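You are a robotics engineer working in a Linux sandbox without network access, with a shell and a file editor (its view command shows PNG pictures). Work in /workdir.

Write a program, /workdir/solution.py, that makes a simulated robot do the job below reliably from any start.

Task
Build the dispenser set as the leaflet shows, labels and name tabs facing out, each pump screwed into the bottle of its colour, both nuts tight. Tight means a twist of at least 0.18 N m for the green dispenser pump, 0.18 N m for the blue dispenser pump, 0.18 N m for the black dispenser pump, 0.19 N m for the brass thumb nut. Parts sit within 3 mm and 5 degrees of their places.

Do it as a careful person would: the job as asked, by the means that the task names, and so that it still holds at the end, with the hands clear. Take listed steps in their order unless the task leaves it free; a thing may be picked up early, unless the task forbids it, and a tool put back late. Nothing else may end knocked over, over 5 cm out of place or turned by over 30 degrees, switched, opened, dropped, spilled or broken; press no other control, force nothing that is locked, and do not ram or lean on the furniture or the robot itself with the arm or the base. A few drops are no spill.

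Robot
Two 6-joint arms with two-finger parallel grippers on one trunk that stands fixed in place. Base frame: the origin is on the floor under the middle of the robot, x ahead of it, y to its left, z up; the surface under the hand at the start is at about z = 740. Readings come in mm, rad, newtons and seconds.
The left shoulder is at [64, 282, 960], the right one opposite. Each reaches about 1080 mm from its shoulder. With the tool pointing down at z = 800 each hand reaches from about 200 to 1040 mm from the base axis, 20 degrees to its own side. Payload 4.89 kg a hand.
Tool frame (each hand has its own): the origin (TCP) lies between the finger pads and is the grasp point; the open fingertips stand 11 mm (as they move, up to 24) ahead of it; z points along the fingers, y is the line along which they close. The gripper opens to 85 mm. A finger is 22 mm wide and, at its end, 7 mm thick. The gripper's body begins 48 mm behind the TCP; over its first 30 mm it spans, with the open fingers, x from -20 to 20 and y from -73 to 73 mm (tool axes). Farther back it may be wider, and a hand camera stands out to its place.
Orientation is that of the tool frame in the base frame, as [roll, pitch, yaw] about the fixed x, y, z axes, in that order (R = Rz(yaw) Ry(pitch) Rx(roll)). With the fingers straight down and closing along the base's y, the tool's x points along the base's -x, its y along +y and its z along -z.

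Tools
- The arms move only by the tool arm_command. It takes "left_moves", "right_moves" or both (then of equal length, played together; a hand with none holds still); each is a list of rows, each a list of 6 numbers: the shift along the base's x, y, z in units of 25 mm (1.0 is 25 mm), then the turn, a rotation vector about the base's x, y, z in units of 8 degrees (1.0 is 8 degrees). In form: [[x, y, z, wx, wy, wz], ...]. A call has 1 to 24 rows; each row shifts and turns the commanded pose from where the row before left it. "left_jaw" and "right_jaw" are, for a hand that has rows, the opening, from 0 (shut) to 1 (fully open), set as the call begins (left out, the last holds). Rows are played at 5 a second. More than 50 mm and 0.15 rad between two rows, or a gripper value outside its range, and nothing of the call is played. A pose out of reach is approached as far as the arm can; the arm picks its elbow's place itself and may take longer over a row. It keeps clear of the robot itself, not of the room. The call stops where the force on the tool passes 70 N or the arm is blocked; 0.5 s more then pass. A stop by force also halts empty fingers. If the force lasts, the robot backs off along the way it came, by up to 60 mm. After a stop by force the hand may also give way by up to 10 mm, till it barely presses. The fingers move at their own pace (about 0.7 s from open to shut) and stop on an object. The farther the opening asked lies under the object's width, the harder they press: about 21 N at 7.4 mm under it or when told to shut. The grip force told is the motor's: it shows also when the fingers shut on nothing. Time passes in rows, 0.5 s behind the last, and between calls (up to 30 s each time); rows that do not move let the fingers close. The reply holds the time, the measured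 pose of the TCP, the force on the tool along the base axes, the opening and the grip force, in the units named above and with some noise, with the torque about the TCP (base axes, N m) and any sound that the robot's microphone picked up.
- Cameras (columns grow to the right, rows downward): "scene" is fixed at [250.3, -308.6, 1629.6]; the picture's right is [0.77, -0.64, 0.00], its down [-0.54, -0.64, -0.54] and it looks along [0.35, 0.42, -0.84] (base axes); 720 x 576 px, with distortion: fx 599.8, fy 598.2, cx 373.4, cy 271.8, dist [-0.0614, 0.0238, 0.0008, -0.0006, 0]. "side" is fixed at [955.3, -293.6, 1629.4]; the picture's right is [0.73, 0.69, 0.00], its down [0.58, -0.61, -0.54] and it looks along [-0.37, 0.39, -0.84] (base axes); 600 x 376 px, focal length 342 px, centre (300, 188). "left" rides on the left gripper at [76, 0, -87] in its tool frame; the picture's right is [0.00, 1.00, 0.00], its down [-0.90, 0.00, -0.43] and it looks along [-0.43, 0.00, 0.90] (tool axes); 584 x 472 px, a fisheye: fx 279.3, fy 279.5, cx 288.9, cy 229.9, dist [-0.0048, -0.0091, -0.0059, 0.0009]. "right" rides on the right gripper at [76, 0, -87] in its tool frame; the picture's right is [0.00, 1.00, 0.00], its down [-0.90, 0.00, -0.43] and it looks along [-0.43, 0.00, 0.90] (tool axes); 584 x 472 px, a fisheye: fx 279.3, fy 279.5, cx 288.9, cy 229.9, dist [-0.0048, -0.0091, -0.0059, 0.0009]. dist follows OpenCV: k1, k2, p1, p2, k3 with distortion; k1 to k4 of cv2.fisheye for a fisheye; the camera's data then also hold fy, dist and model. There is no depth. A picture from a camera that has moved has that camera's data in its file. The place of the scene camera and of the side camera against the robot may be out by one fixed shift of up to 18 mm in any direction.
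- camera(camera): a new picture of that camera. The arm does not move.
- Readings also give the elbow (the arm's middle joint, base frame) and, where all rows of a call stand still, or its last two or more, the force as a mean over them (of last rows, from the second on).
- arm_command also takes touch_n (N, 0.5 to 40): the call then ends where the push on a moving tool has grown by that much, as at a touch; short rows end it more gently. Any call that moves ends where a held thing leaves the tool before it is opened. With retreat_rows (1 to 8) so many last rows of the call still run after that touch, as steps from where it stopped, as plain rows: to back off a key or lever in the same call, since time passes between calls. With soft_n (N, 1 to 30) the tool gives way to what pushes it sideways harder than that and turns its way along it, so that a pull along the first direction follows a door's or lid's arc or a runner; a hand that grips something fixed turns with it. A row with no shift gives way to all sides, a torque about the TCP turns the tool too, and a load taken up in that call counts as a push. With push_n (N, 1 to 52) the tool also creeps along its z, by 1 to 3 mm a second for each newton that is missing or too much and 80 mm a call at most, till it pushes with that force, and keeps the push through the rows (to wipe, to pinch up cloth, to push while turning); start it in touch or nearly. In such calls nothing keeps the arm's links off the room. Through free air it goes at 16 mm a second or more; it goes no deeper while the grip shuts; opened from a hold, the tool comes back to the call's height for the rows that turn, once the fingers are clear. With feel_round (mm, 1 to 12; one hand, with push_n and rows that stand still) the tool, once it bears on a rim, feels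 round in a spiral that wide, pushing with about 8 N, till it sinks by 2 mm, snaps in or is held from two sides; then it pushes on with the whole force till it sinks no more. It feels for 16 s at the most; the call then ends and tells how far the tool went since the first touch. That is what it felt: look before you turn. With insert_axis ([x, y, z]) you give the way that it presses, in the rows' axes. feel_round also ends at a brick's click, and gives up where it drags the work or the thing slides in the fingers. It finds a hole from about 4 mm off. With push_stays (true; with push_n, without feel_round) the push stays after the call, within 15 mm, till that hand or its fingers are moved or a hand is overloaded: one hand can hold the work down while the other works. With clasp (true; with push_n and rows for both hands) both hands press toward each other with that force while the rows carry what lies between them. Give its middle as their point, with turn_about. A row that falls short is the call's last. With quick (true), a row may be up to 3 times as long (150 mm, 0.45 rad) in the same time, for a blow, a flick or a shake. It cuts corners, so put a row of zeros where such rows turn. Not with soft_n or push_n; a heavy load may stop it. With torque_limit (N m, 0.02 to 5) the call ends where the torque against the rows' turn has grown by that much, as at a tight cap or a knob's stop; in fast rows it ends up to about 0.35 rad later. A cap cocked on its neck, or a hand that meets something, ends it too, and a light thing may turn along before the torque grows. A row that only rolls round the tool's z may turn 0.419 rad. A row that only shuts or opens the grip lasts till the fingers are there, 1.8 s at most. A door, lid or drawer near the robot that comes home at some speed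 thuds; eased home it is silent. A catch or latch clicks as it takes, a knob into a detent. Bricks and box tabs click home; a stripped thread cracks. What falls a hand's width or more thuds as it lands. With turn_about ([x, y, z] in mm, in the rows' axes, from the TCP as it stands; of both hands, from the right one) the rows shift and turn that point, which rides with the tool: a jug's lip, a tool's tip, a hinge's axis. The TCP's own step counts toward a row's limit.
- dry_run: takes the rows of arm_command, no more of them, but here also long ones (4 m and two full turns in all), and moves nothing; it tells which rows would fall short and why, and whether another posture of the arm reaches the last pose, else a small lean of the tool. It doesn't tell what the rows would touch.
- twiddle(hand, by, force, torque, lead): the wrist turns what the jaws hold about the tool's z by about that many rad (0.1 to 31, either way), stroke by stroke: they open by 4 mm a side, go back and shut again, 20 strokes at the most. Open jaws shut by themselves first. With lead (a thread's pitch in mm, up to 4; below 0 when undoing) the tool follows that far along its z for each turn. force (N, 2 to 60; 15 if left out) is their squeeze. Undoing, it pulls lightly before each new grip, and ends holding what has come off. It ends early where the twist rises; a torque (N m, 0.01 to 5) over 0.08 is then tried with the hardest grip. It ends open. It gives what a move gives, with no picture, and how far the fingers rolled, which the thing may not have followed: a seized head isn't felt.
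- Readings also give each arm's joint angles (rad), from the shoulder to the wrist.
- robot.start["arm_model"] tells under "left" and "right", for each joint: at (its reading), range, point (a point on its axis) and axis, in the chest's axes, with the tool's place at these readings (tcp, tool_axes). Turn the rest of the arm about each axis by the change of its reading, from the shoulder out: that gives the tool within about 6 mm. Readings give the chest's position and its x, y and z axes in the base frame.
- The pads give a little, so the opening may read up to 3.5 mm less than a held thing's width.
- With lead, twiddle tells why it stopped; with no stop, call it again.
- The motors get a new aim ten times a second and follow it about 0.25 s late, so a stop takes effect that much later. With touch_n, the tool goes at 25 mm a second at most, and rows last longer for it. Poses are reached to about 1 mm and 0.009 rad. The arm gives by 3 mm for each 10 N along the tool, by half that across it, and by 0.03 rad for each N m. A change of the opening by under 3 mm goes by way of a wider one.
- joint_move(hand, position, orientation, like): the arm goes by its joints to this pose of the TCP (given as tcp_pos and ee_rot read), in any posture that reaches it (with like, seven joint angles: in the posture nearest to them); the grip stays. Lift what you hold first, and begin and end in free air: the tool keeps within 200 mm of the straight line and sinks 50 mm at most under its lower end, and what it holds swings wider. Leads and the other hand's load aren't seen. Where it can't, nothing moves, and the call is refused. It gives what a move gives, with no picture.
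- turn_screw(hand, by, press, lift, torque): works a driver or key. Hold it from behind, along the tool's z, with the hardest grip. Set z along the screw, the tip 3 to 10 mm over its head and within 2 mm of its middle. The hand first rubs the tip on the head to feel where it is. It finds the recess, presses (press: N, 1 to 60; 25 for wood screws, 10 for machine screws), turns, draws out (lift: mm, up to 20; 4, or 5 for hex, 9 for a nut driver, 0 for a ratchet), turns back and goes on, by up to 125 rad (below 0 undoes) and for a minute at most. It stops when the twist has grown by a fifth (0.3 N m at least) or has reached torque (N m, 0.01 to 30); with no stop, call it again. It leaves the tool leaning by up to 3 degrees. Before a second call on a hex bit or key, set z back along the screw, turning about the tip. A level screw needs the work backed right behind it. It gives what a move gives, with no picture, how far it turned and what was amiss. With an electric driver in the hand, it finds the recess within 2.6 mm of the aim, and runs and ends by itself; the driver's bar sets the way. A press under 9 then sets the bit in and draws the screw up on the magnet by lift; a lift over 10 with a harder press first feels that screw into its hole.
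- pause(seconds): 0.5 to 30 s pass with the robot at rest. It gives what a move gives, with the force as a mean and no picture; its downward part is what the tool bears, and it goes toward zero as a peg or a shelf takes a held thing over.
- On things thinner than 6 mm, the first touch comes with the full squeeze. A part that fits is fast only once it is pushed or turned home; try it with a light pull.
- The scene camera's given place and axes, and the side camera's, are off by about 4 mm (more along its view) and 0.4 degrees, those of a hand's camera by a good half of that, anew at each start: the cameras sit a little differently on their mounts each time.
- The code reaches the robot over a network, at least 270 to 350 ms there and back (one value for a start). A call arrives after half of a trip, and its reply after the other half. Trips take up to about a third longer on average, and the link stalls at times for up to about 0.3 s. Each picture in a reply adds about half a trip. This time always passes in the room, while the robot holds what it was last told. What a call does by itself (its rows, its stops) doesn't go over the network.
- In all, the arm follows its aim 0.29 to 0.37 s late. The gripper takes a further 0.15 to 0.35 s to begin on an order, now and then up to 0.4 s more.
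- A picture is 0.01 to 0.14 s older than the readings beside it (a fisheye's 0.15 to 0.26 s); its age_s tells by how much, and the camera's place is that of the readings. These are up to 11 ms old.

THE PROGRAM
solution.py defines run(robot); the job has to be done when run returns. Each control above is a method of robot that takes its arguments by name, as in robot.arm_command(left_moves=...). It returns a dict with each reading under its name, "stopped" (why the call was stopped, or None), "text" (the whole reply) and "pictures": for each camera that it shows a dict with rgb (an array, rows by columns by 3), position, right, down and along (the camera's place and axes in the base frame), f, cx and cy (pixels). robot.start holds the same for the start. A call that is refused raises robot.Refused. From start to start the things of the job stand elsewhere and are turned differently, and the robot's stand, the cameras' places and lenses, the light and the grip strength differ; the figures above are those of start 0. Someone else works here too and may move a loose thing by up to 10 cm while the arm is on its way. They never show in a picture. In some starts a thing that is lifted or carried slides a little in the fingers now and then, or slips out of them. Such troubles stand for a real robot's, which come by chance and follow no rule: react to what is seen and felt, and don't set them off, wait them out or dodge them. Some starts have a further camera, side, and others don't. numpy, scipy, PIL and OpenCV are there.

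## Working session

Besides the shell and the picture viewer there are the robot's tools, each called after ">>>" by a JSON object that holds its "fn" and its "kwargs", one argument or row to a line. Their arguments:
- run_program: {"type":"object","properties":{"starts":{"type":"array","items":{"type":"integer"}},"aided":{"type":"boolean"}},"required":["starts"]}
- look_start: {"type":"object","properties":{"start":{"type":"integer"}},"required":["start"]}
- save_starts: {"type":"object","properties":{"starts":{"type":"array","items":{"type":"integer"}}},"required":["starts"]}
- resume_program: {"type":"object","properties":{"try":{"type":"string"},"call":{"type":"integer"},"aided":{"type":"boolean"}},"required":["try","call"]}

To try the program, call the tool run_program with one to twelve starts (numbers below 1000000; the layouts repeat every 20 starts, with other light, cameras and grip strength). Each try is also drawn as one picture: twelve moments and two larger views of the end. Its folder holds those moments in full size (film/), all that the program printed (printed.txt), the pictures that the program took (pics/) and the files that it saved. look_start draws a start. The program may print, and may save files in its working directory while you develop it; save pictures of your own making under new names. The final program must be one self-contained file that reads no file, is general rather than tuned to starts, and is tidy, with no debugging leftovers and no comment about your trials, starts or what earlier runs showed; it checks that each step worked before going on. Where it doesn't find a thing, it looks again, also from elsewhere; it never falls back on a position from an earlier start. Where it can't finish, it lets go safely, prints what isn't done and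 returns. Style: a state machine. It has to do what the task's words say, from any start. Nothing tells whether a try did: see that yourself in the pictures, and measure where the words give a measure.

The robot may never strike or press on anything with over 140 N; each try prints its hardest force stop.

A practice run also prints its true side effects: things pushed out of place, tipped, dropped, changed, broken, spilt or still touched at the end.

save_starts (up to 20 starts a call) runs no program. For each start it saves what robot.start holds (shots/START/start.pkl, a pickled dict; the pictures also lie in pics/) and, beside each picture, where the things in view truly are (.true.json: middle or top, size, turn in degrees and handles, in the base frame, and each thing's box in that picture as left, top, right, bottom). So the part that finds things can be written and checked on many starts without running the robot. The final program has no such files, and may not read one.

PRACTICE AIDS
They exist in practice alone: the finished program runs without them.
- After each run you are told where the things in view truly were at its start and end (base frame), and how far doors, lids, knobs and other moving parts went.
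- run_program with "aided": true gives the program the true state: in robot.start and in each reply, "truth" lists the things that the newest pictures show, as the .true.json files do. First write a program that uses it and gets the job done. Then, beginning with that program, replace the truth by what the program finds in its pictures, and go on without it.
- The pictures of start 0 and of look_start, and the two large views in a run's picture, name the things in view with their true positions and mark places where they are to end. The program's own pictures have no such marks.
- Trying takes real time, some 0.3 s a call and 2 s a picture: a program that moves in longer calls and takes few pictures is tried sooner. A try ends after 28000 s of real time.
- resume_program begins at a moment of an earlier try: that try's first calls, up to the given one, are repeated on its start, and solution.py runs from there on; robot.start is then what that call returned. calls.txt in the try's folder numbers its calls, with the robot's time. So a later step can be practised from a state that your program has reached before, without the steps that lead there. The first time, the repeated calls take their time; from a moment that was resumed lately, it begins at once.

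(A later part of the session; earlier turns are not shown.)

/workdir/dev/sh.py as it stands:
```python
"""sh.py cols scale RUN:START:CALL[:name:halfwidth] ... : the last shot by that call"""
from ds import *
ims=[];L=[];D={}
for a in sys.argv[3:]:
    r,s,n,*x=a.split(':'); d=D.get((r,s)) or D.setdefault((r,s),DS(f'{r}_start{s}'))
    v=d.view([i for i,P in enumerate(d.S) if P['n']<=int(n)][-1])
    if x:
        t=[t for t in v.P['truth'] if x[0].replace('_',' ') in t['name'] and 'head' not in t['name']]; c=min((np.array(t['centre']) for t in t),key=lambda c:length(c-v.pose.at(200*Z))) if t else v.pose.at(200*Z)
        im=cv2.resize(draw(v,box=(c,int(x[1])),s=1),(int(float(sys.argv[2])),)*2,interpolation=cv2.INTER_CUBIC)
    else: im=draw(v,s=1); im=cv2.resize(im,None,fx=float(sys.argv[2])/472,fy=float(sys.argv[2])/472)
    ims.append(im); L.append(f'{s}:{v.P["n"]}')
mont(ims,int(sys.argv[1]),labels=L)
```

>>> {"fn": "run_program", "kwargs": {
  "starts": [920,921,924,928,929,930,931,932,933,934,936,938],
  "aided": true
}}

```text
start 920: the program ran to its end; ended at 1959 s after 843 calls; force stops 0; side effects: none; picture: runs/036_start920/film.png
truly, at the start (base frame, mm): body wash bottle middle [555.0, 344.0, 804.0], turned 147.0 degrees; green name tab middle [676.0, 257.0, 759.0], turned -114.0 degrees; conditioner bottle middle [835.0, 181.0, 804.0], turned 178.0 degrees; blue name tab middle [713.0, 241.0, 759.0], turned -114.0 degrees; lotion bottle middle [662.0, 379.0, 804.0], turned 29.0 degrees; black name tab middle [639.0, 273.0, 759.0], turned -114.0 degrees; locking bar middle [615.0, -60.0, 756.0], turned -95.0 degrees; drip trough middle [527.0, 10.0, 748.0], turned -88.0 degrees; green dispenser pump middle [794.0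, -272.0, 811.0], turned -91.0 degrees; blue dispenser pump middle [654.0, -270.0, 811.0], turned -91.0 degrees; black dispenser pump middle [724.0, -271.0, 811.0], turned -91.0 degrees; brass thumb nut middle [759.0, -187.0, 747.0], turned 107.0 degrees; brass thumb nut middle [522.0, -139.0, 747.0], turned 124.0 degrees; blue dispenser pump head middle [654.0, -275.0, 896.0], slid to -0.0 (shut 0.0, open 11.0); black dispenser pump head middle [724.0, -276.0, 896.0], slid to -0.0 (shut 0.0, open 11.0); green dispenser pump head middle [794.0, -277.0, 896.0], slid to -0.0 (shut 0.0, open 11.0)
truly, at the end (base frame, mm): body wash bottle middle [786.0, 72.0, 810.0], turned -89.0 degrees; green name tab middle [707.0, 71.0, 776.0], turned -90.0 degrees; conditioner bottle middle [785.0, 0.0, 810.0], turned -89.0 degrees; blue name tab middle [707.0, 0.0, 776.0], turned -90.0 degrees; lotion bottle middle [784.0, -72.0, 810.0], turned -94.0 degrees; black name tab middle [707.0, -73.0, 776.0], turned -91.0 degrees; locking bar middle [785.0, 1.0, 856.0], turned -90.0 degrees; drip trough middle [738.0, -1.0, 774.0], turned -90.0 degrees; green dispenser pump middle [786.0, 72.0, 822.0], turned 86.0 degrees; blue dispenser pump middle [785.0, 0.0, 822.0], turned 86.0 degrees; black dispenser pump middle [784.0, -72.0, 822.0], turned 86.0 degrees; brass thumb nut middle [785.0, 128.0, 871.0], turned -124.0 degrees; brass thumb nut middle [785.0, -128.0, 871.0], turned 105.0 degrees; grid frame middle [565.0, -655.0, 754.0], turned -90.0 degrees; card reader middle [545.0, 510.0, 747.0], turned -94.0 degrees; frame rest middle [565.0, -655.0, 746.0], turned -90.0 degrees
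truly, parts that move: blue dispenser pump head slides from 0 (shut) to 11 (open) mm: -0 at the start, -0 to -0 on the way, -0 at the end; black dispenser pump head slides from 0 (shut) to 11 (open) mm: -0 at the start, -0 to -0 on the way, -0 at the end; green dispenser pump head slides from 0 (shut) to 11 (open) mm: -0 at the start, -0 to -0 on the way, -0 at the end
#191 PLACE: DROP green bottle
#375 PLACE: DROP right nut
#494 PLACE: DROP green pump
#679 PLACE: DROP black name tab
#752 PLACE: DROP blue name tab
The dispenser set is built.
calls 843 real 1809 cpu 277

start 921: the program ran to its end; ended at 2004 s after 793 calls; force stops 0; side effects: none; picture: runs/036_start921/film.png
truly, at the start (base frame, mm): body wash bottle middle [362.0, 115.0, 804.0], turned -117.0 degrees; green name tab middle [501.0, 217.0, 759.0], turned -104.0 degrees; conditioner bottle middle [691.0, 212.0, 804.0], turned -123.0 degrees; blue name tab middle [539.0, 208.0, 759.0], turned -104.0 degrees; lotion bottle middle [514.0, 315.0, 804.0], turned -3.0 degrees; black name tab middle [462.0, 227.0, 759.0], turned -104.0 degrees; locking bar middle [520.0, -2.0, 756.0], turned -82.0 degrees; drip trough middle [433.0, -3.0, 748.0], turned -91.0 degrees; green dispenser pump middle [680.0, -326.0, 811.0], turned -89.0 degrees; blue dispenser pump middle [540.0, -328.0, 811.0], turned -89.0 degrees; black dispenser pump middle [610.0, -327.0, 811.0], turned -89.0 degrees; brass thumb nut middle [431.0, -328.0, 747.0], turned -21.0 degrees; brass thumb nut middle [512.0, -229.0, 747.0], turned -96.0 degrees; blue dispenser pump head middle [540.0, -333.0, 896.0], slid to -0.0 (shut 0.0, open 11.0); black dispenser pump head middle [610.0, -332.0, 896.0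], slid to -0.0 (shut 0.0, open 11.0); green dispenser pump head middle [680.0, -331.0, 896.0], slid to -0.0 (shut 0.0, open 11.0)
truly, at the end (base frame, mm): body wash bottle middle [685.0, 71.0, 810.0], turned -89.0 degrees; green name tab middle [501.0, 217.0, 759.0], turned -104.0 degrees; conditioner bottle middle [685.0, 0.0, 810.0], turned -90.0 degrees; blue name tab middle [539.0, 208.0, 759.0], turned -104.0 degrees; lotion bottle middle [686.0, -72.0, 810.0], turned -90.0 degrees; black name tab middle [607.0, -71.0, 776.0], turned -90.0 degrees; locking bar middle [568.0, -5.0, 742.0], turned -90.0 degrees; drip trough middle [638.0, 1.0, 774.0], turned -90.0 degrees; green dispenser pump middle [685.0, 71.0, 822.0], turned 86.0 degrees; blue dispenser pump middle [685.0, 0.0, 822.0], turned 85.0 degrees; black dispenser pump middle [686.0, -72.0, 822.0], turned 86.0 degrees; brass thumb nut middle [431.0, -328.0, 747.0], turned -21.0 degrees; brass thumb nut middle [512.0, -229.0, 747.0], turned -96.0 degrees; grid frame middle [465.0, -655.0, 754.0], turned -90.0 degrees; frame rest middle [465.0, -655.0, 746.0], turned -90.0 degrees; switch module middle [490.0, -480.0, 757.0], turned -87.0 degrees
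truly, parts that move: blue dispenser pump head slides from 0 (shut) to 11 (open) mm: -0 at the start, -0 to -0 on the way, -0 at the end; black dispenser pump head slides from 0 (shut) to 11 (open) mm: -0 at the start, -0 to -0 on the way, -0 at the end; green dispenser pump head slides from 0 (shut) to 11 (open) mm: -0 at the start, -0 to -0 on the way, -0 at the end
#85 PLACE: DROP black bottle
#167 PLACE: DROP blue bottle
#251 PLACE: DROP green bottle
#353 PLACE: DROP locking bar
#386 DRAG: no hand can take the locking bar
#399 DRAG: no hand can take the locking bar
#421 DRAG: no hand can take the locking bar
#433 DRAG: no hand can take the locking bar
#455 DRAG: no hand can take the locking bar
SKIP locking bar
#493 PLACE: DROP blue pump
#684 PLACE: DROP drip trough
#724 PICK: the fingers met something over the drip trough
WATCHDOG
Not done: black name tab, blue name tab, green name tab.
calls 793 real 1924 cpu 293

start 924: the program ran to its end; ended at 2004 s after 861 calls; force stops 0; side effects: none; picture: runs/036_start924/film.png
truly, at the start (base frame, mm): body wash bottle middle [666.0, 340.0, 804.0], turned 13.0 degrees; green name tab middle [547.0, 351.0, 759.0], turned -76.0 degrees; conditioner bottle middle [753.0, 424.0, 804.0], turned -57.0 degrees; blue name tab middle [585.0, 361.0, 759.0], turned -76.0 degrees; lotion bottle middle [420.0, 447.0, 804.0], turned -22.0 degrees; black name tab middle [508.0, 341.0, 759.0], turned -76.0 degrees; locking bar middle [515.0, 91.0, 756.0], turned -82.0 degrees; drip trough middle [413.0, 132.0, 748.0], turned -95.0 degrees; green dispenser pump middle [652.0, -158.0, 811.0], turned -92.0 degrees; blue dispenser pump middle [512.0, -152.0, 811.0], turned -92.0 degrees; black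 dispenser pump middle [582.0, -155.0, 811.0], turned -92.0 degrees; brass thumb nut middle [424.0, -52.0, 747.0], turned 116.0 degrees; brass thumb nut middle [395.0, -112.0, 747.0], turned 2.0 degrees; green dispenser pump head middle [652.0, -163.0, 896.0], slid to -0.0 (shut 0.0, open 11.0); black dispenser pump head middle [582.0, -160.0, 896.0], slid to -0.0 (shut 0.0, open 11.0); blue dispenser pump head middle [512.0, -157.0, 896.0], slid to -0.0 (shut 0.0, open 11.0)
truly, at the end (base frame, mm): body wash bottle middle [684.0, 171.0, 810.0], turned -92.0 degrees; green name tab middle [557.0, 350.0, 759.0], turned -83.0 degrees; conditioner bottle middle [685.0, 100.0, 810.0], turned -90.0 degrees; blue name tab middle [599.0, 355.0, 759.0], turned -83.0 degrees; lotion bottle middle [685.0, 27.0, 810.0], turned -91.0 degrees; black name tab middle [453.0, 101.0, 754.0], turned -135.0 degrees; locking bar middle [684.0, 100.0, 856.0], turned -90.0 degrees; drip trough middle [638.0, 100.0, 774.0], turned -90.0 degrees; green dispenser pump middle [684.0, 171.0, 822.0], turned 86.0 degrees; blue dispenser pump middle [685.0, 100.0, 822.0], turned 86.0 degrees; black dispenser pump middle [685.0, 27.0, 822.0], turned 86.0 degrees; brass thumb nut middle [685.0, 228.0, 871.0], turned 103.0 degrees; brass thumb nut middle [685.0, -28.0, 871.0], turned -3.0 degrees; grid frame middle [465.0, -555.0, 754.0], turned -90.0 degrees; card reader middle [445.0, 610.0, 747.0], turned -94.0 degrees; frame rest middle [465.0, -555.0, 746.0], turned -90.0 degrees
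truly, parts that move: green dispenser pump head slides from 0 (shut) to 11 (open) mm: -0 at the start, -0 to -0 on the way, -0 at the end; black dispenser pump head slides from 0 (shut) to 11 (open) mm: -0 at the start, -0 to -0 on the way, -0 at the end; blue dispenser pump head slides from 0 (shut) to 11 (open) mm: -0 at the start, -0 to -0 on the way, -0 at the end
#129 PLACE: DROP blue bottle
#169 PICK: the fingers did not close on the blue bottle
#329 PLACE: DROP left nut
#440 PLACE: DROP blue pump
#515 PLACE: DROP green pump
#721 PLACE: DROP black name tab
WATCHDOG
Not done: black name tab, blue name tab, green name tab.
calls 861 real 1923 cpu 265

start 928: the program ran to its end; ended at 1264 s after 565 calls; force stops 0; side effects: none; picture: runs/036_start928/film.png
truly, at the start (base frame, mm): body wash bottle middle [810.0, 113.0, 804.0], turned -93.0 degrees; green name tab middle [698.0, 193.0, 759.0], turned -96.0 degrees; conditioner bottle middle [791.0, 285.0, 804.0], turned -71.0 degrees; blue name tab middle [738.0, 189.0, 759.0], turned -96.0 degrees; lotion bottle middle [697.0, 99.0, 804.0], turned -11.0 degrees; black name tab middle [658.0, 197.0, 759.0], turned -96.0 degrees; locking bar middle [636.0, -87.0, 756.0], turned -86.0 degrees; drip trough middle [550.0, -31.0, 748.0], turned -94.0 degrees; green dispenser pump middle [782.0, -360.0, 811.0], turned -91.0 degrees; blue dispenser pump middle [643.0, -358.0, 811.0], turned -91.0 degrees; black dispenser pump middle [712.0, -359.0, 811.0], turned -91.0 degrees; brass thumb nut middle [482.0, -86.0, 747.0], turned 55.0 degrees; brass thumb nut middle [686.0, -470.0, 747.0], turned -159.0 degrees; blue dispenser pump head middle [643.0, -363.0, 896.0], slid to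 -0.0 (shut 0.0, open 11.0); black dispenser pump head middle [713.0, -364.0, 896.0], slid to -0.0 (shut 0.0, open 11.0); green dispenser pump head middle [783.0, -365.0, 896.0], slid to -0.0 (shut 0.0, open 11.0)
truly, at the end (base frame, mm): body wash bottle middle [785.0, -28.0, 810.0], turned -90.0 degrees; green name tab middle [707.0, -28.0, 776.0], turned -90.0 degrees; conditioner bottle middle [786.0, -100.0, 810.0], turned -89.0 degrees; blue name tab middle [707.0, -100.0, 776.0], turned -90.0 degrees; lotion bottle middle [784.0, -173.0, 810.0], turned -87.0 degrees; black name tab middle [707.0, -172.0, 776.0], turned -90.0 degrees; locking bar middle [785.0, -101.0, 856.0], turned -90.0 degrees; drip trough middle [737.0, -99.0, 774.0], turned -90.0 degrees; green dispenser pump middle [785.0, -28.0, 822.0], turned 86.0 degrees; blue dispenser pump middle [786.0, -100.0, 822.0], turned 86.0 degrees; black dispenser pump middle [784.0, -173.0, 822.0], turned 85.0 degrees; brass thumb nut middle [785.0, 28.0, 871.0], turned 76.0 degrees; brass thumb nut middle [785.0, -228.0, 871.0], turned -137.0 degrees; lock cover middle [560.0, 710.0, 754.0], turned -89.0 degrees; switch module middle [590.0, -580.0, 757.0], turned -87.0 degrees; grid frame middle [565.0, -755.0, 754.0], turned -90.0 degrees
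truly, parts that move: blue dispenser pump head slides from 0 (shut) to 11 (open) mm: -0 at the start, -0 to -0 on the way, -0 at the end; black dispenser pump head slides from 0 (shut) to 11 (open) mm: -0 at the start, -0 to -0 on the way, -0 at the end; green dispenser pump head slides from 0 (shut) to 11 (open) mm: -0 at the start, -0 to -0 on the way, -0 at the end
#126 PLACE: DROP blue bottle
#320 PLACE: DROP black pump
#425 PICK: the drip trough is not where it was
The dispenser set is built.
calls 565 real 1142 cpu 132

start 929: the program ran to its end; ended at 1545 s after 712 calls; force stops 0; side effects: none; picture: runs/036_start929/film.png
truly, at the start (base frame, mm): body wash bottle middle [661.0, 370.0, 804.0], turned -1.0 degrees; green name tab middle [395.0, 252.0, 759.0], turned -95.0 degrees; conditioner bottle middle [534.0, 359.0, 804.0], turned -172.0 degrees; blue name tab middle [435.0, 248.0, 759.0], turned -95.0 degrees; lotion bottle middle [622.0, 275.0, 804.0], turned 107.0 degrees; black name tab middle [355.0, 256.0, 759.0], turned -95.0 degrees; locking bar middle [465.0, 44.0, 756.0], turned -88.0 degrees; drip trough middle [360.0, 40.0, 748.0], turned -88.0 degrees; green dispenser pump middle [619.0, -228.0, 811.0], turned -87.0 degrees; blue dispenser pump middle [479.0, -236.0, 811.0], turned -87.0 degrees; black dispenser pump middle [549.0, -232.0, 811.0], turned -87.0 degrees; brass thumb nut middle [566.0, -132.0, 747.0], turned 177.0 degrees; brass thumb nut middle [463.0, -147.0, 747.0], turned 78.0 degrees; green dispenser pump head middle [619.0, -234.0, 896.0], slid to -0.0 (shut 0.0, open 11.0); black dispenser pump head middle [549.0, -237.0, 896.0], slid to -0.0 (shut 0.0, open 11.0); blue dispenser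 pump head middle [480.0, -241.0, 896.0], slid to -0.0 (shut 0.0, open 11.0)
truly, at the end (base frame, mm): body wash bottle middle [635.0, 123.0, 810.0], turned -90.0 degrees; green name tab middle [557.0, 123.0, 776.0], turned -91.0 degrees; conditioner bottle middle [636.0, 50.0, 810.0], turned -90.0 degrees; blue name tab middle [557.0, 49.0, 776.0], turned -91.0 degrees; lotion bottle middle [634.0, -21.0, 810.0], turned -90.0 degrees; black name tab middle [556.0, -23.0, 776.0], turned -91.0 degrees; locking bar middle [635.0, 51.0, 856.0], turned -90.0 degrees; drip trough middle [587.0, 51.0, 774.0], turned -90.0 degrees; green dispenser pump middle [635.0, 123.0, 822.0], turned 86.0 degrees; blue dispenser pump middle [636.0, 50.0, 822.0], turned 86.0 degrees; black dispenser pump middle [634.0, -21.0, 822.0], turned 86.0 degrees; brass thumb nut middle [635.0, 178.0, 871.0], turned -117.0 degrees; brass thumb nut middle [635.0, -78.0, 871.0], turned 82.0 degrees; grid frame middle [415.0, -605.0, 754.0], turned -90.0 degrees; card reader middle [395.0, 560.0, 747.0], turned -94.0 degrees; frame rest middle [415.0, -605.0, 746.0], turned -90.0 degrees
truly, parts that move: green dispenser pump head slides from 0 (shut) to 11 (open) mm: -0 at the start, -0 to -0 on the way, -0 at the end; black dispenser pump head slides from 0 (shut) to 11 (open) mm: -0 at the start, -0 to -0 on the way, -0 at the end; blue dispenser pump head slides from 0 (shut) to 11 (open) mm: -0 at the start, -0 to -0 on the way, -0 at the end
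#344 PLACE: DROP drip trough
#467 PLACE: the drip trough does not go in
#552 PLACE: DROP black name tab
#593 PICK: the fingers did not close on the black name tab
The dispenser set is built.
calls 712 real 1367 cpu 136

start 930: the program ran to its end; ended at 2012 s after 915 calls; force stops 0; side effects: none; picture: runs/036_start930/film.png
truly, at the start (base frame, mm): body wash bottle middle [733.0, 432.0, 804.0], turned -29.0 degrees; green name tab middle [523.0, 296.0, 759.0], turned -88.0 degrees; conditioner bottle middle [834.0, 372.0, 804.0], turned 115.0 degrees; blue name tab middle [563.0, 298.0, 759.0], turned -88.0 degrees; lotion bottle middle [718.0, 244.0, 804.0], turned 75.0 degrees; black name tab middle [483.0, 295.0, 759.0], turned -88.0 degrees; locking bar middle [581.0, -54.0, 756.0], turned -90.0 degrees; drip trough middle [470.0, -3.0, 748.0], turned 87.0 degrees; green dispenser pump middle [813.0, -236.0, 811.0], turned -91.0 degrees; blue dispenser pump middle [673.0, -233.0, 811.0], turned -91.0 degrees; black dispenser pump middle [743.0, -235.0, 811.0], turned -91.0 degrees; brass thumb nut middle [500.0, -277.0, 747.0], turned -11.0 degrees; brass thumb nut middle [449.0, -233.0, 747.0], turned -159.0 degrees; blue dispenser pump head middle [673.0, -238.0, 896.0], slid to -0.0 (shut 0.0, open 11.0); black dispenser pump head middle [743.0, -240.0, 896.0], slid to -0.0 (shut 0.0, open 11.0); tab block middle [523.0, 296.0, 747.0], turned -88.0 degrees
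truly, at the end (base frame, mm): body wash bottle middle [736.0, 122.0, 810.0], turned -90.0 degrees; green name tab middle [657.0, 123.0, 776.0], turned -90.0 degrees; conditioner bottle middle [735.0, 49.0, 810.0], turned -90.0 degrees; blue name tab middle [657.0, 50.0, 776.0], turned -90.0 degrees; lotion bottle middle [735.0, -22.0, 810.0], turned -91.0 degrees; black name tab middle [657.0, -23.0, 776.0], turned -90.0 degrees; locking bar middle [735.0, 50.0, 856.0], turned -90.0 degrees; drip trough middle [688.0, 50.0, 774.0], turned -90.0 degrees; green dispenser pump middle [736.0, 122.0, 822.0], turned 86.0 degrees; blue dispenser pump middle [735.0, 49.0, 822.0], turned 86.0 degrees; black dispenser pump middle [735.0, -22.0, 822.0], turned 86.0 degrees; brass thumb nut middle [735.0, -78.0, 871.0], turned -2.0 degrees; brass thumb nut middle [735.0, 178.0, 871.0], turned -134.0 degrees; grid frame middle [515.0, -605.0, 754.0], turned -90.0 degrees; card reader middle [495.0, 560.0, 747.0], turned -94.0 degrees; frame rest middle [515.0, -605.0, 746.0], turned -90.0 degrees
truly, parts that move: blue dispenser pump head slides from 0 (shut) to 11 (open) mm: -0 at the start, -0 to -0 on the way, -0 at the end; black dispenser pump head slides from 0 (shut) to 11 (open) mm: -0 at the start, -0 to -0 on the way, -0 at the end; green dispenser pump head slides from 0 (shut) to 11 (open) mm: -0 at the start, -0 to -0 on the way, -0 at the end
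#88 PLACE: DROP black bottle
#172 PLACE: DROP blue bottle
#349 PLACE: DROP left nut
#516 PLACE: DROP drip trough
#626 PLACE: DROP black name tab
#717 PICK: the black name tab is not where it was
#738 PICK: the fingers did not close on the black name tab
#848 PLACE: DROP green name tab
The dispenser set is built.
calls 915 real 1824 cpu 203

start 931: the program ran to its end; ended at 2029 s after 855 calls; force stops 0; side effects: none; picture: runs/036_start931/film.png
truly, at the start (base frame, mm): body wash bottle middle [537.0, 282.0, 804.0], turned -114.0 degrees; green name tab middle [393.0, 186.0, 759.0], turned -81.0 degrees; conditioner bottle middle [740.0, 316.0, 804.0], turned -67.0 degrees; blue name tab middle [432.0, 192.0, 759.0], turned -81.0 degrees; lotion bottle middle [572.0, 201.0, 804.0], turned 176.0 degrees; black name tab middle [353.0, 180.0, 759.0], turned -81.0 degrees; locking bar middle [485.0, -42.0, 756.0], turned -90.0 degrees; drip trough middle [409.0, -9.0, 748.0], turned -94.0 degrees; green dispenser pump middle [661.0, -296.0, 811.0], turned -93.0 degrees; blue dispenser pump middle [521.0, -290.0, 811.0], turned -93.0 degrees; black dispenser pump middle [591.0, -293.0, 811.0], turned -93.0 degrees; brass thumb nut middle [423.0, -218.0, 747.0], turned 37.0 degrees; brass thumb nut middle [366.0, -186.0, 747.0], turned -159.0 degrees; black dispenser pump head middle [591.0, -298.0, 896.0], slid to -0.0 (shut 0.0, open 11.0); green dispenser pump head middle [661.0, -301.0, 896.0], slid to -0.0 (shut 0.0, open 11.0); blue dispenser pump head middle [521.0, -295.0, 896.0], slid to -0.0 (shut 0.0, open 11.0)
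truly, at the end (base frame, mm): body wash bottle middle [636.0, 71.0, 810.0], turned -90.0 degrees; green name tab middle [393.0, 186.0, 759.0], turned -81.0 degrees; conditioner bottle middle [636.0, -1.0, 810.0], turned -92.0 degrees; blue name tab middle [432.0, 192.0, 759.0], turned -81.0 degrees; lotion bottle middle [635.0, -71.0, 810.0], turned -91.0 degrees; black name tab middle [558.0, -72.0, 776.0], turned -90.0 degrees; locking bar middle [635.0, 0.0, 856.0], turned -90.0 degrees; drip trough middle [588.0, 0.0, 774.0], turned 90.0 degrees; green dispenser pump middle [636.0, 71.0, 822.0], turned 86.0 degrees; blue dispenser pump middle [636.0, -1.0, 822.0], turned 86.0 degrees; black dispenser pump middle [635.0, -71.0, 822.0], turned 86.0 degrees; brass thumb nut middle [635.0, 128.0, 871.0], turned 53.0 degrees; brass thumb nut middle [635.0, -128.0, 871.0], turned 81.0 degrees; grid frame middle [415.0, -655.0, 754.0], turned -90.0 degrees; clutch motor middle [460.0, 585.0, 750.0], turned -84.0 degrees; card reader middle [395.0, 510.0, 747.0], turned -94.0 degrees
truly, parts that move: black dispenser pump head slides from 0 (shut) to 11 (open) mm: -0 at the start, -0 to -0 on the way, -0 at the end; green dispenser pump head slides from 0 (shut) to 11 (open) mm: -0 at the start, -0 to -0 on the way, -0 at the end; blue dispenser pump head slides from 0 (shut) to 11 (open) mm: -0 at the start, -0 to -0 on the way, -0 at the end
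#87 PLACE: DROP black bottle
#318 PLACE: DROP right nut
#383 PICK: the fingers met something over the right nut
#537 PLACE: DROP green pump
#663 PLACE: DROP drip trough
#788 PLACE: DROP black name tab
WATCHDOG
Not done: blue name tab, green name tab.
calls 855 real 1907 cpu 271

start 932: the program ran to its end; ended at 1969 s after 808 calls; force stops 0; side effects: none; picture: runs/036_start932/film.png
truly, at the start (base frame, mm): body wash bottle middle [812.0, 179.0, 804.0], turned 113.0 degrees; green name tab middle [656.0, 161.0, 759.0], turned -97.0 degrees; conditioner bottle middle [828.0, 265.0, 804.0], turned -172.0 degrees; blue name tab middle [696.0, 157.0, 759.0], turned -97.0 degrees; lotion bottle middle [600.0, 289.0, 804.0], turned -99.0 degrees; black name tab middle [616.0, 166.0, 759.0], turned -97.0 degrees; locking bar middle [659.0, -116.0, 756.0], turned -88.0 degrees; drip trough middle [566.0, -36.0, 748.0], turned -95.0 degrees; green dispenser pump middle [842.0, -329.0, 811.0], turned -91.0 degrees; blue dispenser pump middle [702.0, -326.0, 811.0], turned -91.0 degrees; black dispenser pump middle [772.0, -328.0, 811.0], turned -91.0 degrees; brass thumb nut middle [569.0, -193.0, 747.0], turned 52.0 degrees; brass thumb nut middle [755.0, -242.0, 747.0], turned -161.0 degrees; blue dispenser pump head middle [702.0, -332.0, 896.0], slid to -0.0 (shut 0.0, open 11.0); black dispenser pump head middle [772.0, -333.0, 896.0], slid to -0.0 (shut 0.0, open 11.0); green dispenser pump head middle [842.0, -334.0, 896.0], slid to -0.0 (shut 0.0, open 11.0)
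truly, at the end (base frame, mm): body wash bottle middle [836.0, 21.0, 810.0], turned -89.0 degrees; green name tab middle [656.0, 161.0, 759.0], turned -97.0 degrees; conditioner bottle middle [836.0, -50.0, 810.0], turned -91.0 degrees; blue name tab middle [590.0, -51.0, 742.0], turned 135.0 degrees; lotion bottle middle [835.0, -122.0, 810.0], turned -90.0 degrees; black name tab middle [757.0, -122.0, 776.0], turned -90.0 degrees; locking bar middle [836.0, -50.0, 856.0], turned -90.0 degrees; drip trough middle [787.0, -50.0, 774.0], turned -90.0 degrees; green dispenser pump middle [836.0, 21.0, 822.0], turned 86.0 degrees; blue dispenser pump middle [836.0, -50.0, 822.0], turned 86.0 degrees; black dispenser pump middle [835.0, -122.0, 822.0], turned 85.0 degrees; brass thumb nut middle [835.0, -178.0, 871.0], turned 54.0 degrees; brass thumb nut middle [835.0, 78.0, 871.0], turned -89.0 degrees; grid frame middle [615.0, -705.0, 754.0], turned -90.0 degrees; card reader middle [595.0, 460.0, 747.0], turned -94.0 degrees; switch module middle [640.0, -530.0, 757.0], turned -87.0 degrees
truly, parts that move: blue dispenser pump head slides from 0 (shut) to 11 (open) mm: -0 at the start, -0 to -0 on the way, -0 at the end; black dispenser pump head slides from 0 (shut) to 11 (open) mm: -0 at the start, -0 to -0 on the way, -0 at the end; green dispenser pump head slides from 0 (shut) to 11 (open) mm: -0 at the start, -0 to -0 on the way, -0 at the end
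#126 PLACE: DROP blue bottle
#238 PLACE: DROP green bottle
#393 PLACE: DROP black pump
#479 PICK: the fingers did not close on the black pump
#511 PICK: the fingers did not close on the black pump
#746 PLACE: DROP blue name tab
WATCHDOG
Not done: blue name tab, green name tab.
calls 808 real 1910 cpu 295

start 933: the program ran to its end; ended at 1945 s after 773 calls; force stops 0; side effects: none; picture: runs/036_start933/film.png
truly, at the start (base frame, mm): body wash bottle middle [546.0, 411.0, 804.0], turned 17.0 degrees; green name tab middle [527.0, 273.0, 759.0], turned -82.0 degrees; conditioner bottle middle [692.0, 385.0, 804.0], turned 71.0 degrees; blue name tab middle [566.0, 279.0, 759.0], turned -82.0 degrees; lotion bottle middle [645.0, 261.0, 804.0], turned -133.0 degrees; black name tab middle [487.0, 267.0, 759.0], turned -82.0 degrees; locking bar middle [525.0, 49.0, 756.0], turned -97.0 degrees; drip trough middle [425.0, 61.0, 748.0], turned -100.0 degrees; green dispenser pump middle [684.0, -249.0, 811.0], turned -95.0 degrees; blue dispenser pump middle [545.0, -237.0, 811.0], turned -95.0 degrees; black dispenser pump middle [615.0, -243.0, 811.0], turned -95.0 degrees; brass thumb nut middle [439.0, -197.0, 747.0], turned -126.0 degrees; brass thumb nut middle [638.0, -153.0, 747.0], turned -113.0 degrees; blue dispenser pump head middle [545.0, -242.0, 896.0], slid to -0.0 (shut 0.0, open 11.0); black dispenser pump head middle [614.0, -248.0, 896.0], slid to -0.0 (shut 0.0, open 11.0); green dispenser pump head middle [684.0, -255.0, 896.0], slid to -0.0 (shut 0.0, open 11.0)
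truly, at the end (base frame, mm): body wash bottle middle [685.0, 122.0, 810.0], turned -90.0 degrees; green name tab middle [527.0, 273.0, 759.0], turned -82.0 degrees; conditioner bottle middle [685.0, 50.0, 810.0], turned -90.0 degrees; blue name tab middle [566.0, 279.0, 759.0], turned -82.0 degrees; lotion bottle middle [685.0, -22.0, 810.0], turned -90.0 degrees; black name tab middle [487.0, 267.0, 759.0], turned -82.0 degrees; locking bar middle [684.0, 50.0, 856.0], turned -90.0 degrees; drip trough middle [425.0, 61.0, 748.0], turned -100.0 degrees; green dispenser pump middle [684.0, -249.0, 811.0], turned -95.0 degrees; blue dispenser pump middle [546.0, -237.0, 811.0], turned -89.0 degrees; black dispenser pump middle [685.0, -22.0, 822.0], turned 87.0 degrees; brass thumb nut middle [685.0, -78.0, 871.0], turned -104.0 degrees; brass thumb nut middle [684.0, 178.0, 871.0], turned -33.0 degrees; grid frame middle [465.0, -605.0, 754.0], turned -90.0 degrees; card reader middle [445.0, 560.0, 747.0], turned -94.0 degrees; frame rest middle [465.0, -605.0, 746.0], turned -90.0 degrees
truly, parts that move: blue dispenser pump head slides from 0 (shut) to 11 (open) mm: -0 at the start, -0 to -0 on the way, -0 at the end; black dispenser pump head slides from 0 (shut) to 11 (open) mm: -0 at the start, -0 to -0 on the way, -0 at the end; green dispenser pump head slides from 0 (shut) to 11 (open) mm: -0 at the start, -0 to -0 on the way, -0 at the end
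#123 PLACE: DROP blue bottle
#230 PLACE: DROP green bottle
#340 PLACE: DROP left nut
#431 PLACE: DROP black pump
#588 PLACE: DROP blue pump
#726 PICK: the left arm was stopped in row 13 (left hand): the held thing left the tool
WATCHDOG
Not done: blue pump, green pump, drip trough, black name tab, blue name tab, green name tab.
calls 773 real 1942 cpu 322

start 934: the program ran to its end; ended at 1951 s after 812 calls; force stops 0; side effects: none; picture: runs/036_start934/film.png
truly, at the start (base frame, mm): body wash bottle middle [723.0, 188.0, 804.0], turned -1.0 degrees; green name tab middle [464.0, 79.0, 759.0], turned -94.0 degrees; conditioner bottle middle [606.0, 221.0, 804.0], turned 111.0 degrees; blue name tab middle [504.0, 77.0, 759.0], turned -94.0 degrees; lotion bottle middle [681.0, 96.0, 804.0], turned -2.0 degrees; black name tab middle [424.0, 82.0, 759.0], turned -94.0 degrees; locking bar middle [473.0, -151.0, 756.0], turned -91.0 degrees; drip trough middle [371.0, -102.0, 748.0], turned -99.0 degrees; green dispenser pump middle [661.0, -380.0, 811.0], turned -90.0 degrees; blue dispenser pump middle [521.0, -379.0, 811.0], turned -90.0 degrees; black dispenser pump middle [591.0, -379.0, 811.0], turned -90.0 degrees; brass thumb nut middle [348.0, -433.0, 747.0], turned 93.0 degrees; brass thumb nut middle [526.0, -507.0, 747.0], turned -162.0 degrees; blue dispenser pump head middle [521.0, -384.0, 896.0], slid to -0.0 (shut 0.0, open 11.0); black dispenser pump head middle [591.0, -385.0, 896.0], slid to -0.0 (shut 0.0, open 11.0); green dispenser pump head middle [661.0, -385.0, 896.0], slid to -0.0 (shut 0.0, open 11.0)
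truly, at the end (base frame, mm): body wash bottle middle [635.0, -28.0, 810.0], turned -91.0 degrees; green name tab middle [464.0, 79.0, 759.0], turned -94.0 degrees; conditioner bottle middle [635.0, -99.0, 810.0], turned -90.0 degrees; blue name tab middle [504.0, 78.0, 759.0], turned -93.0 degrees; lotion bottle middle [635.0, -171.0, 810.0], turned -90.0 degrees; black name tab middle [424.0, 82.0, 759.0], turned -94.0 degrees; locking bar middle [635.0, -100.0, 856.0], turned -90.0 degrees; drip trough middle [371.0, -102.0, 748.0], turned -99.0 degrees; green dispenser pump middle [583.0, -291.0, 754.0], turned 56.0 degrees; blue dispenser pump middle [635.0, -99.0, 822.0], turned 85.0 degrees; black dispenser pump middle [635.0, -171.0, 822.0], turned 86.0 degrees; brass thumb nut middle [635.0, 28.0, 871.0], turned 46.0 degrees; brass thumb nut middle [635.0, -228.0, 871.0], turned -123.0 degrees; switch module middle [440.0, -580.0, 757.0], turned -87.0 degrees; lock cover middle [410.0, 710.0, 754.0], turned -89.0 degrees; thumb turn middle [505.0, 590.0, 754.0], turned -82.0 degrees
truly, parts that move: blue dispenser pump head slides from 0 (shut) to 11 (open) mm: -0 at the start, -0 to -0 on the way, -0 at the end; black dispenser pump head slides from 0 (shut) to 11 (open) mm: -0 at the start, -0 to -0 on the way, -0 at the end; green dispenser pump head slides from 0 (shut) to 11 (open) mm: -0 at the start, -0 to -0 on the way, -0 at the end
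#118 PLACE: the left arm was stopped in row 15 (left hand): the held thing left the tool
#205 PLACE: DROP green bottle
#281 PLACE: DROP locking bar
#442 PLACE: DROP left nut
#586 PLACE: DROP black pump
#766 PLACE: DROP green pump
WATCHDOG
Not done: green pump, drip trough, black name tab, blue name tab, green name tab.
calls 812 real 1913 cpu 286

start 936: the program ran to its end; ended at 1486 s after 566 calls; force stops 0; side effects: none; picture: runs/036_start936/film.png
truly, at the start (base frame, mm): body wash bottle middle [626.0, 367.0, 804.0], turned -11.0 degrees; green name tab middle [547.0, 240.0, 759.0], turned -96.0 degrees; conditioner bottle middle [738.0, 334.0, 804.0], turned -74.0 degrees; blue name tab middle [587.0, 236.0, 759.0], turned -96.0 degrees; lotion bottle middle [698.0, 204.0, 804.0], turned -99.0 degrees; black name tab middle [508.0, 244.0, 759.0], turned -96.0 degrees; locking bar middle [572.0, 8.0, 756.0], turned -87.0 degrees; drip trough middle [494.0, 26.0, 748.0], turned -88.0 degrees; green dispenser pump middle [750.0, -267.0, 811.0], turned -88.0 degrees; blue dispenser pump middle [610.0, -272.0, 811.0], turned -88.0 degrees; black dispenser pump middle [680.0, -270.0, 811.0], turned -88.0 degrees; brass thumb nut middle [464.0, -152.0, 747.0], turned 74.0 degrees; brass thumb nut middle [566.0, -362.0, 747.0], turned -170.0 degrees; black dispenser pump head middle [680.0, -275.0, 896.0], slid to -0.0 (shut 0.0, open 11.0); blue dispenser pump head middle [610.0, -277.0, 896.0], slid to -0.0 (shut 0.0, open 11.0); green dispenser pump head middle [750.0, -273.0, 896.0], slid to -0.0 (shut 0.0, open 11.0)
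truly, at the end (base frame, mm): body wash bottle middle [735.0, 73.0, 810.0], turned -90.0 degrees; green name tab middle [547.0, 240.0, 759.0], turned -96.0 degrees; conditioner bottle middle [735.0, 1.0, 810.0], turned -91.0 degrees; blue name tab middle [587.0, 236.0, 759.0], turned -96.0 degrees; lotion bottle middle [734.0, -72.0, 810.0], turned -89.0 degrees; black name tab middle [508.0, 244.0, 759.0], turned -96.0 degrees; locking bar middle [736.0, 1.0, 856.0], turned -90.0 degrees; drip trough middle [494.0, 26.0, 748.0], turned -88.0 degrees; green dispenser pump middle [750.0, -267.0, 811.0], turned -88.0 degrees; blue dispenser pump middle [552.0, -136.0, 754.0], turned -86.0 degrees; black dispenser pump middle [734.0, -72.0, 822.0], turned 86.0 degrees; brass thumb nut middle [735.0, 128.0, 871.0], turned 77.0 degrees; brass thumb nut middle [741.0, -173.0, 747.0], turned 145.0 degrees; grid frame middle [515.0, -655.0, 754.0], turned -90.0 degrees; card reader middle [495.0, 510.0, 747.0], turned -94.0 degrees; frame rest middle [515.0, -655.0, 746.0], turned -90.0 degrees
truly, parts that move: black dispenser pump head slides from 0 (shut) to 11 (open) mm: -0 at the start, -0 to -0 on the way, -0 at the end; blue dispenser pump head slides from 0 (shut) to 11 (open) mm: -0 at the start, -0 to -0 on the way, -0 at the end; green dispenser pump head slides from 0 (shut) to 11 (open) mm: -0 at the start, -0 to -0 on the way, -0 at the end
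#231 PICK: the left nut is not where it was
#279 PLACE: DROP right nut
#314 DRAG: no hand can take the right nut
#327 DRAG: no hand can take the right nut
#425 FIND: the right nut is nowhere to be seen
#449 DRAG: no hand can take the right nut
#462 DRAG: no hand can take the right nut
SKIP right nut
#496 PLACE: DROP blue pump
WATCHDOG
Not done: blue pump, green pump, drip trough, black name tab, blue name tab, green name tab.
calls 566 real 1962 cpu 461

start 938: the program ran to its end; ended at 1858 s after 793 calls; force stops 0; side effects: none; picture: runs/036_start938/film.png
truly, at the start (base frame, mm): body wash bottle middle [672.0, 297.0, 804.0], turned 98.0 degrees; green name tab middle [548.0, 360.0, 759.0], turned -104.0 degrees; conditioner bottle middle [732.0, 347.0, 804.0], turned -176.0 degrees; blue name tab middle [586.0, 350.0, 759.0], turned -104.0 degrees; lotion bottle middle [738.0, 454.0, 804.0], turned 95.0 degrees; black name tab middle [509.0, 370.0, 759.0], turned -104.0 degrees; locking bar middle [514.0, 95.0, 756.0], turned -99.0 degrees; drip trough middle [410.0, 97.0, 748.0], turned -89.0 degrees; green dispenser pump middle [685.0, -187.0, 811.0], turned -89.0 degrees; blue dispenser pump middle [545.0, -189.0, 811.0], turned -89.0 degrees; black dispenser pump middle [615.0, -188.0, 811.0], turned -89.0 degrees; brass thumb nut middle [443.0, -188.0, 747.0], turned 179.0 degrees; brass thumb nut middle [507.0, -331.0, 747.0], turned 2.0 degrees; black dispenser pump head middle [615.0, -193.0, 896.0], slid to -0.0 (shut 0.0, open 11.0); green dispenser pump head middle [685.0, -192.0, 896.0], slid to -0.0 (shut 0.0, open 11.0); blue dispenser pump head middle [545.0, -194.0, 896.0], slid to -0.0 (shut 0.0, open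 11.0)
truly, at the end (base frame, mm): body wash bottle middle [685.0, 171.0, 810.0], turned -90.0 degrees; green name tab middle [548.0, 360.0, 759.0], turned -104.0 degrees; conditioner bottle middle [685.0, 99.0, 810.0], turned -90.0 degrees; blue name tab middle [586.0, 350.0, 759.0], turned -104.0 degrees; lotion bottle middle [684.0, 28.0, 810.0], turned -90.0 degrees; black name tab middle [509.0, 370.0, 759.0], turned -104.0 degrees; locking bar middle [686.0, 100.0, 856.0], turned -90.0 degrees; drip trough middle [410.0, 97.0, 748.0], turned -89.0 degrees; green dispenser pump middle [685.0, 171.0, 822.0], turned 86.0 degrees; blue dispenser pump middle [685.0, 99.0, 822.0], turned 86.0 degrees; black dispenser pump middle [684.0, 28.0, 822.0], turned 86.0 degrees; brass thumb nut middle [685.0, 228.0, 871.0], turned -138.0 degrees; brass thumb nut middle [684.0, -28.0, 871.0], turned 28.0 degrees; grid frame middle [465.0, -555.0, 754.0], turned -90.0 degrees; card reader middle [445.0, 610.0, 747.0], turned -94.0 degrees; frame rest middle [465.0, -555.0, 746.0], turned -90.0 degrees
truly, parts that move: black dispenser pump head slides from 0 (shut) to 11 (open) mm: -0 at the start, -0 to -0 on the way, -0 at the end; green dispenser pump head slides from 0 (shut) to 11 (open) mm: -0 at the start, -0 to -0 on the way, -0 at the end; blue dispenser pump head slides from 0 (shut) to 11 (open) mm: -0 at the start, -0 to -0 on the way, -0 at the end
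#161 PLACE: DROP green bottle
#302 PLACE: DROP right nut
#395 PLACE: DROP blue pump
#559 PLACE: DROP green pump
WATCHDOG
Not done: green pump, drip trough, black name tab, blue name tab, green name tab.
calls 793 real 1910 cpu 294
```

```bash
cd /workdir; dev/rng 036 921 353 400 160 | grep -E "SETBACK|TRANSFER|measure|STOP|held|DROP|over"; dev/rng 036 936 279 330 160 | grep -E "SETBACK|TRANSFER|measure|STOP|held|DROP|over"; echo; dev/rng 036 932 440 560 160 | grep -E -B1 "SETBACK|TRANSFER|measure" | grep -v -e shot -e '^--'; echo;  dev/rng 036 929 400 470 150 | grep -E "SETBACK|TRANSFER|measure|STOP|held|DROP|over|HOLD"; python3 dev/sh.py 4 440 036:921:383 036:936:311 036:932:470 036:929:586
```

```text
#353 SETBACK DROP locking bar
#386 measure q 0.19 0.20 n 449 locking bar [567.9,-4.9,739.5] -89.6 t0.0 | TRUE ([568,-5,740] -90.0 t0,0)
#386 SETBACK no hand can take the locking bar
#399 measure q 0.21 0.22 n 445 locking bar [567.7,-4.9,739.5] -89.6 t0.0 | TRUE ([568,-5,740] -90.0 t0,0)
#399 SETBACK no hand can take the locking bar
#279 SETBACK DROP right nut
#314 measure q 0.60 0.67 n 126 right nut [741.6,-173.5,753.5] -128.2 t180.0 | TRUE ([741,-173,740] 145.0 t0,180)
#314 SETBACK no hand can take the right nut
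#327 measure q 0.13 0.15 n 115 right nut [741.7,-173.5,753.5] -50.1 t180.0 | TRUE ([741,-173,740] 145.0 t0,180)
#327 SETBACK no hand can take the right nut

#450 measure q 0.02 0.01 n 124 black pump None | TRUE ([855,-235,838] 136.0 t0,87)
#470 measure q 0.08 0.08 n 234 black pump [884.3,-202.9,757.5] 136.9 t90.0 | TRUE ([855,-235,838] 136.0 t0,87)
#478 r 3 [804.5,-265.8,771.2] [1.019] w 20.8 g0 F [-0.2,-0.2,-0.4] 
#478 TRANSFER right w 4.5 tool [804.1,-265.7,771.6] 58.2 t130.3 to [590.5,-246,753.8] -180.0 t90.0 tool [583.1,-346.6,773.4] 95.4 t154.6
#479 r 3 {jaw: 0.0} [804.6,-265.7,771.2] [1.019] w 0.0 g24 F [-0.05,0.18,-0.37] 
#479 SETBACK the fingers did not close on the black pump
#502 measure q 0.05 0.07 n 234 black pump [884.8,-203,756.5] 138.9 t90.0 | TRUE ([857,-236,839] 138.0 t0,88)
#510 r 3 [807.4,-269.1,770.8] [1.052] w 21.7 g0 F [0.1,-0.4,-0.3] 
#510 TRANSFER right w 4.5 tool [806.8,-268.5,770.6] 60.1 t130.3 to [590.5,-246,753.8] -180.0 t90.0 tool [582.3,-346.6,773.1] 96.0 t152.8
#511 r 3 {jaw: 0.0} [807.4,-269.1,770.8] [1.052] w 0.2 g25 F [0.05,-0.16,-0.02] 
#511 SETBACK the fingers did not close on the black pump
#534 measure q 0.09 0.14 n 234 black pump [888.6,-202.4,755.8] 155.1 t90.0 | TRUE ([870,-242,844] 155.0 t0,90)
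#541 r 3 [870.4,-243.6,776.4] [1.138] w 15.3 g0 F [0.6,0.7,-0.6] 
#541 TRANSFER right w 4.5 tool [869.6,-243.3,776.6] 65.1 t180.0 to [590.5,-303.1,753.8] 0.0 t90.0 tool [582.3,-258.1,772.9] -90.0 t156.6

#407 l 6 {touch_n: 6} [578.6,156.8,802.9] [-3.138] w 2.6 g16 F [1,0.5,0.6] STOP4 
#415 l 6 {touch_n: 6} [578.9,158.6,802.7] [-3.13] w 2.9 g16 F [0.6,0.3,0.6] STOP4 
#418 l 6 {touch_n: 6} [580.5,157.3,802.8] [-3.128] w 3.3 g16 F [-0.5,-0.5,-0.1] STOP4 
#424 l 6 {touch_n: 6} [578,157.7,802.5] [-3.128] w 2.9 g16 F [0.6,0.6,1.8] STOP4 
#428 l 6 {touch_n: 6} [580.2,156.3,802.5] [-3.134] w 3.0 g16 F [0.9,-0.4,1.3] STOP4 
#436 l 6 {touch_n: 6} [580.5,158.5,802.6] [-3.128] w 3.0 g16 F [1.1,-0.9,-0.2] STOP4 
#444 l 6 {touch_n: 6} [579.5,155.5,802.3] [-3.131] w 3.0 g16 F [-0.9,0.4,0] STOP5 
#448 l 6 {touch_n: 6} [577.7,156.5,802.5] [-3.127] w 2.8 g16 F [0,-0.2,0.8] STOP5 
#453 l 6 {touch_n: 6} [579.8,159,802.3] [-3.129] w 2.8 g16 F [0.1,0.1,0.9] STOP4 
#461 l 6 {touch_n: 6} [577.4,158.7,802.3] [-3.128] w 3.4 g16 F [0.4,-0.5,0.5] STOP5 
#467 l 6 {touch_n: 6} [577.1,157.3,802.3] [-3.128] w 3.0 g15 F [0.1,-0.2,0.7] STOP5 
#467 SETBACK the drip trough does not go in
```

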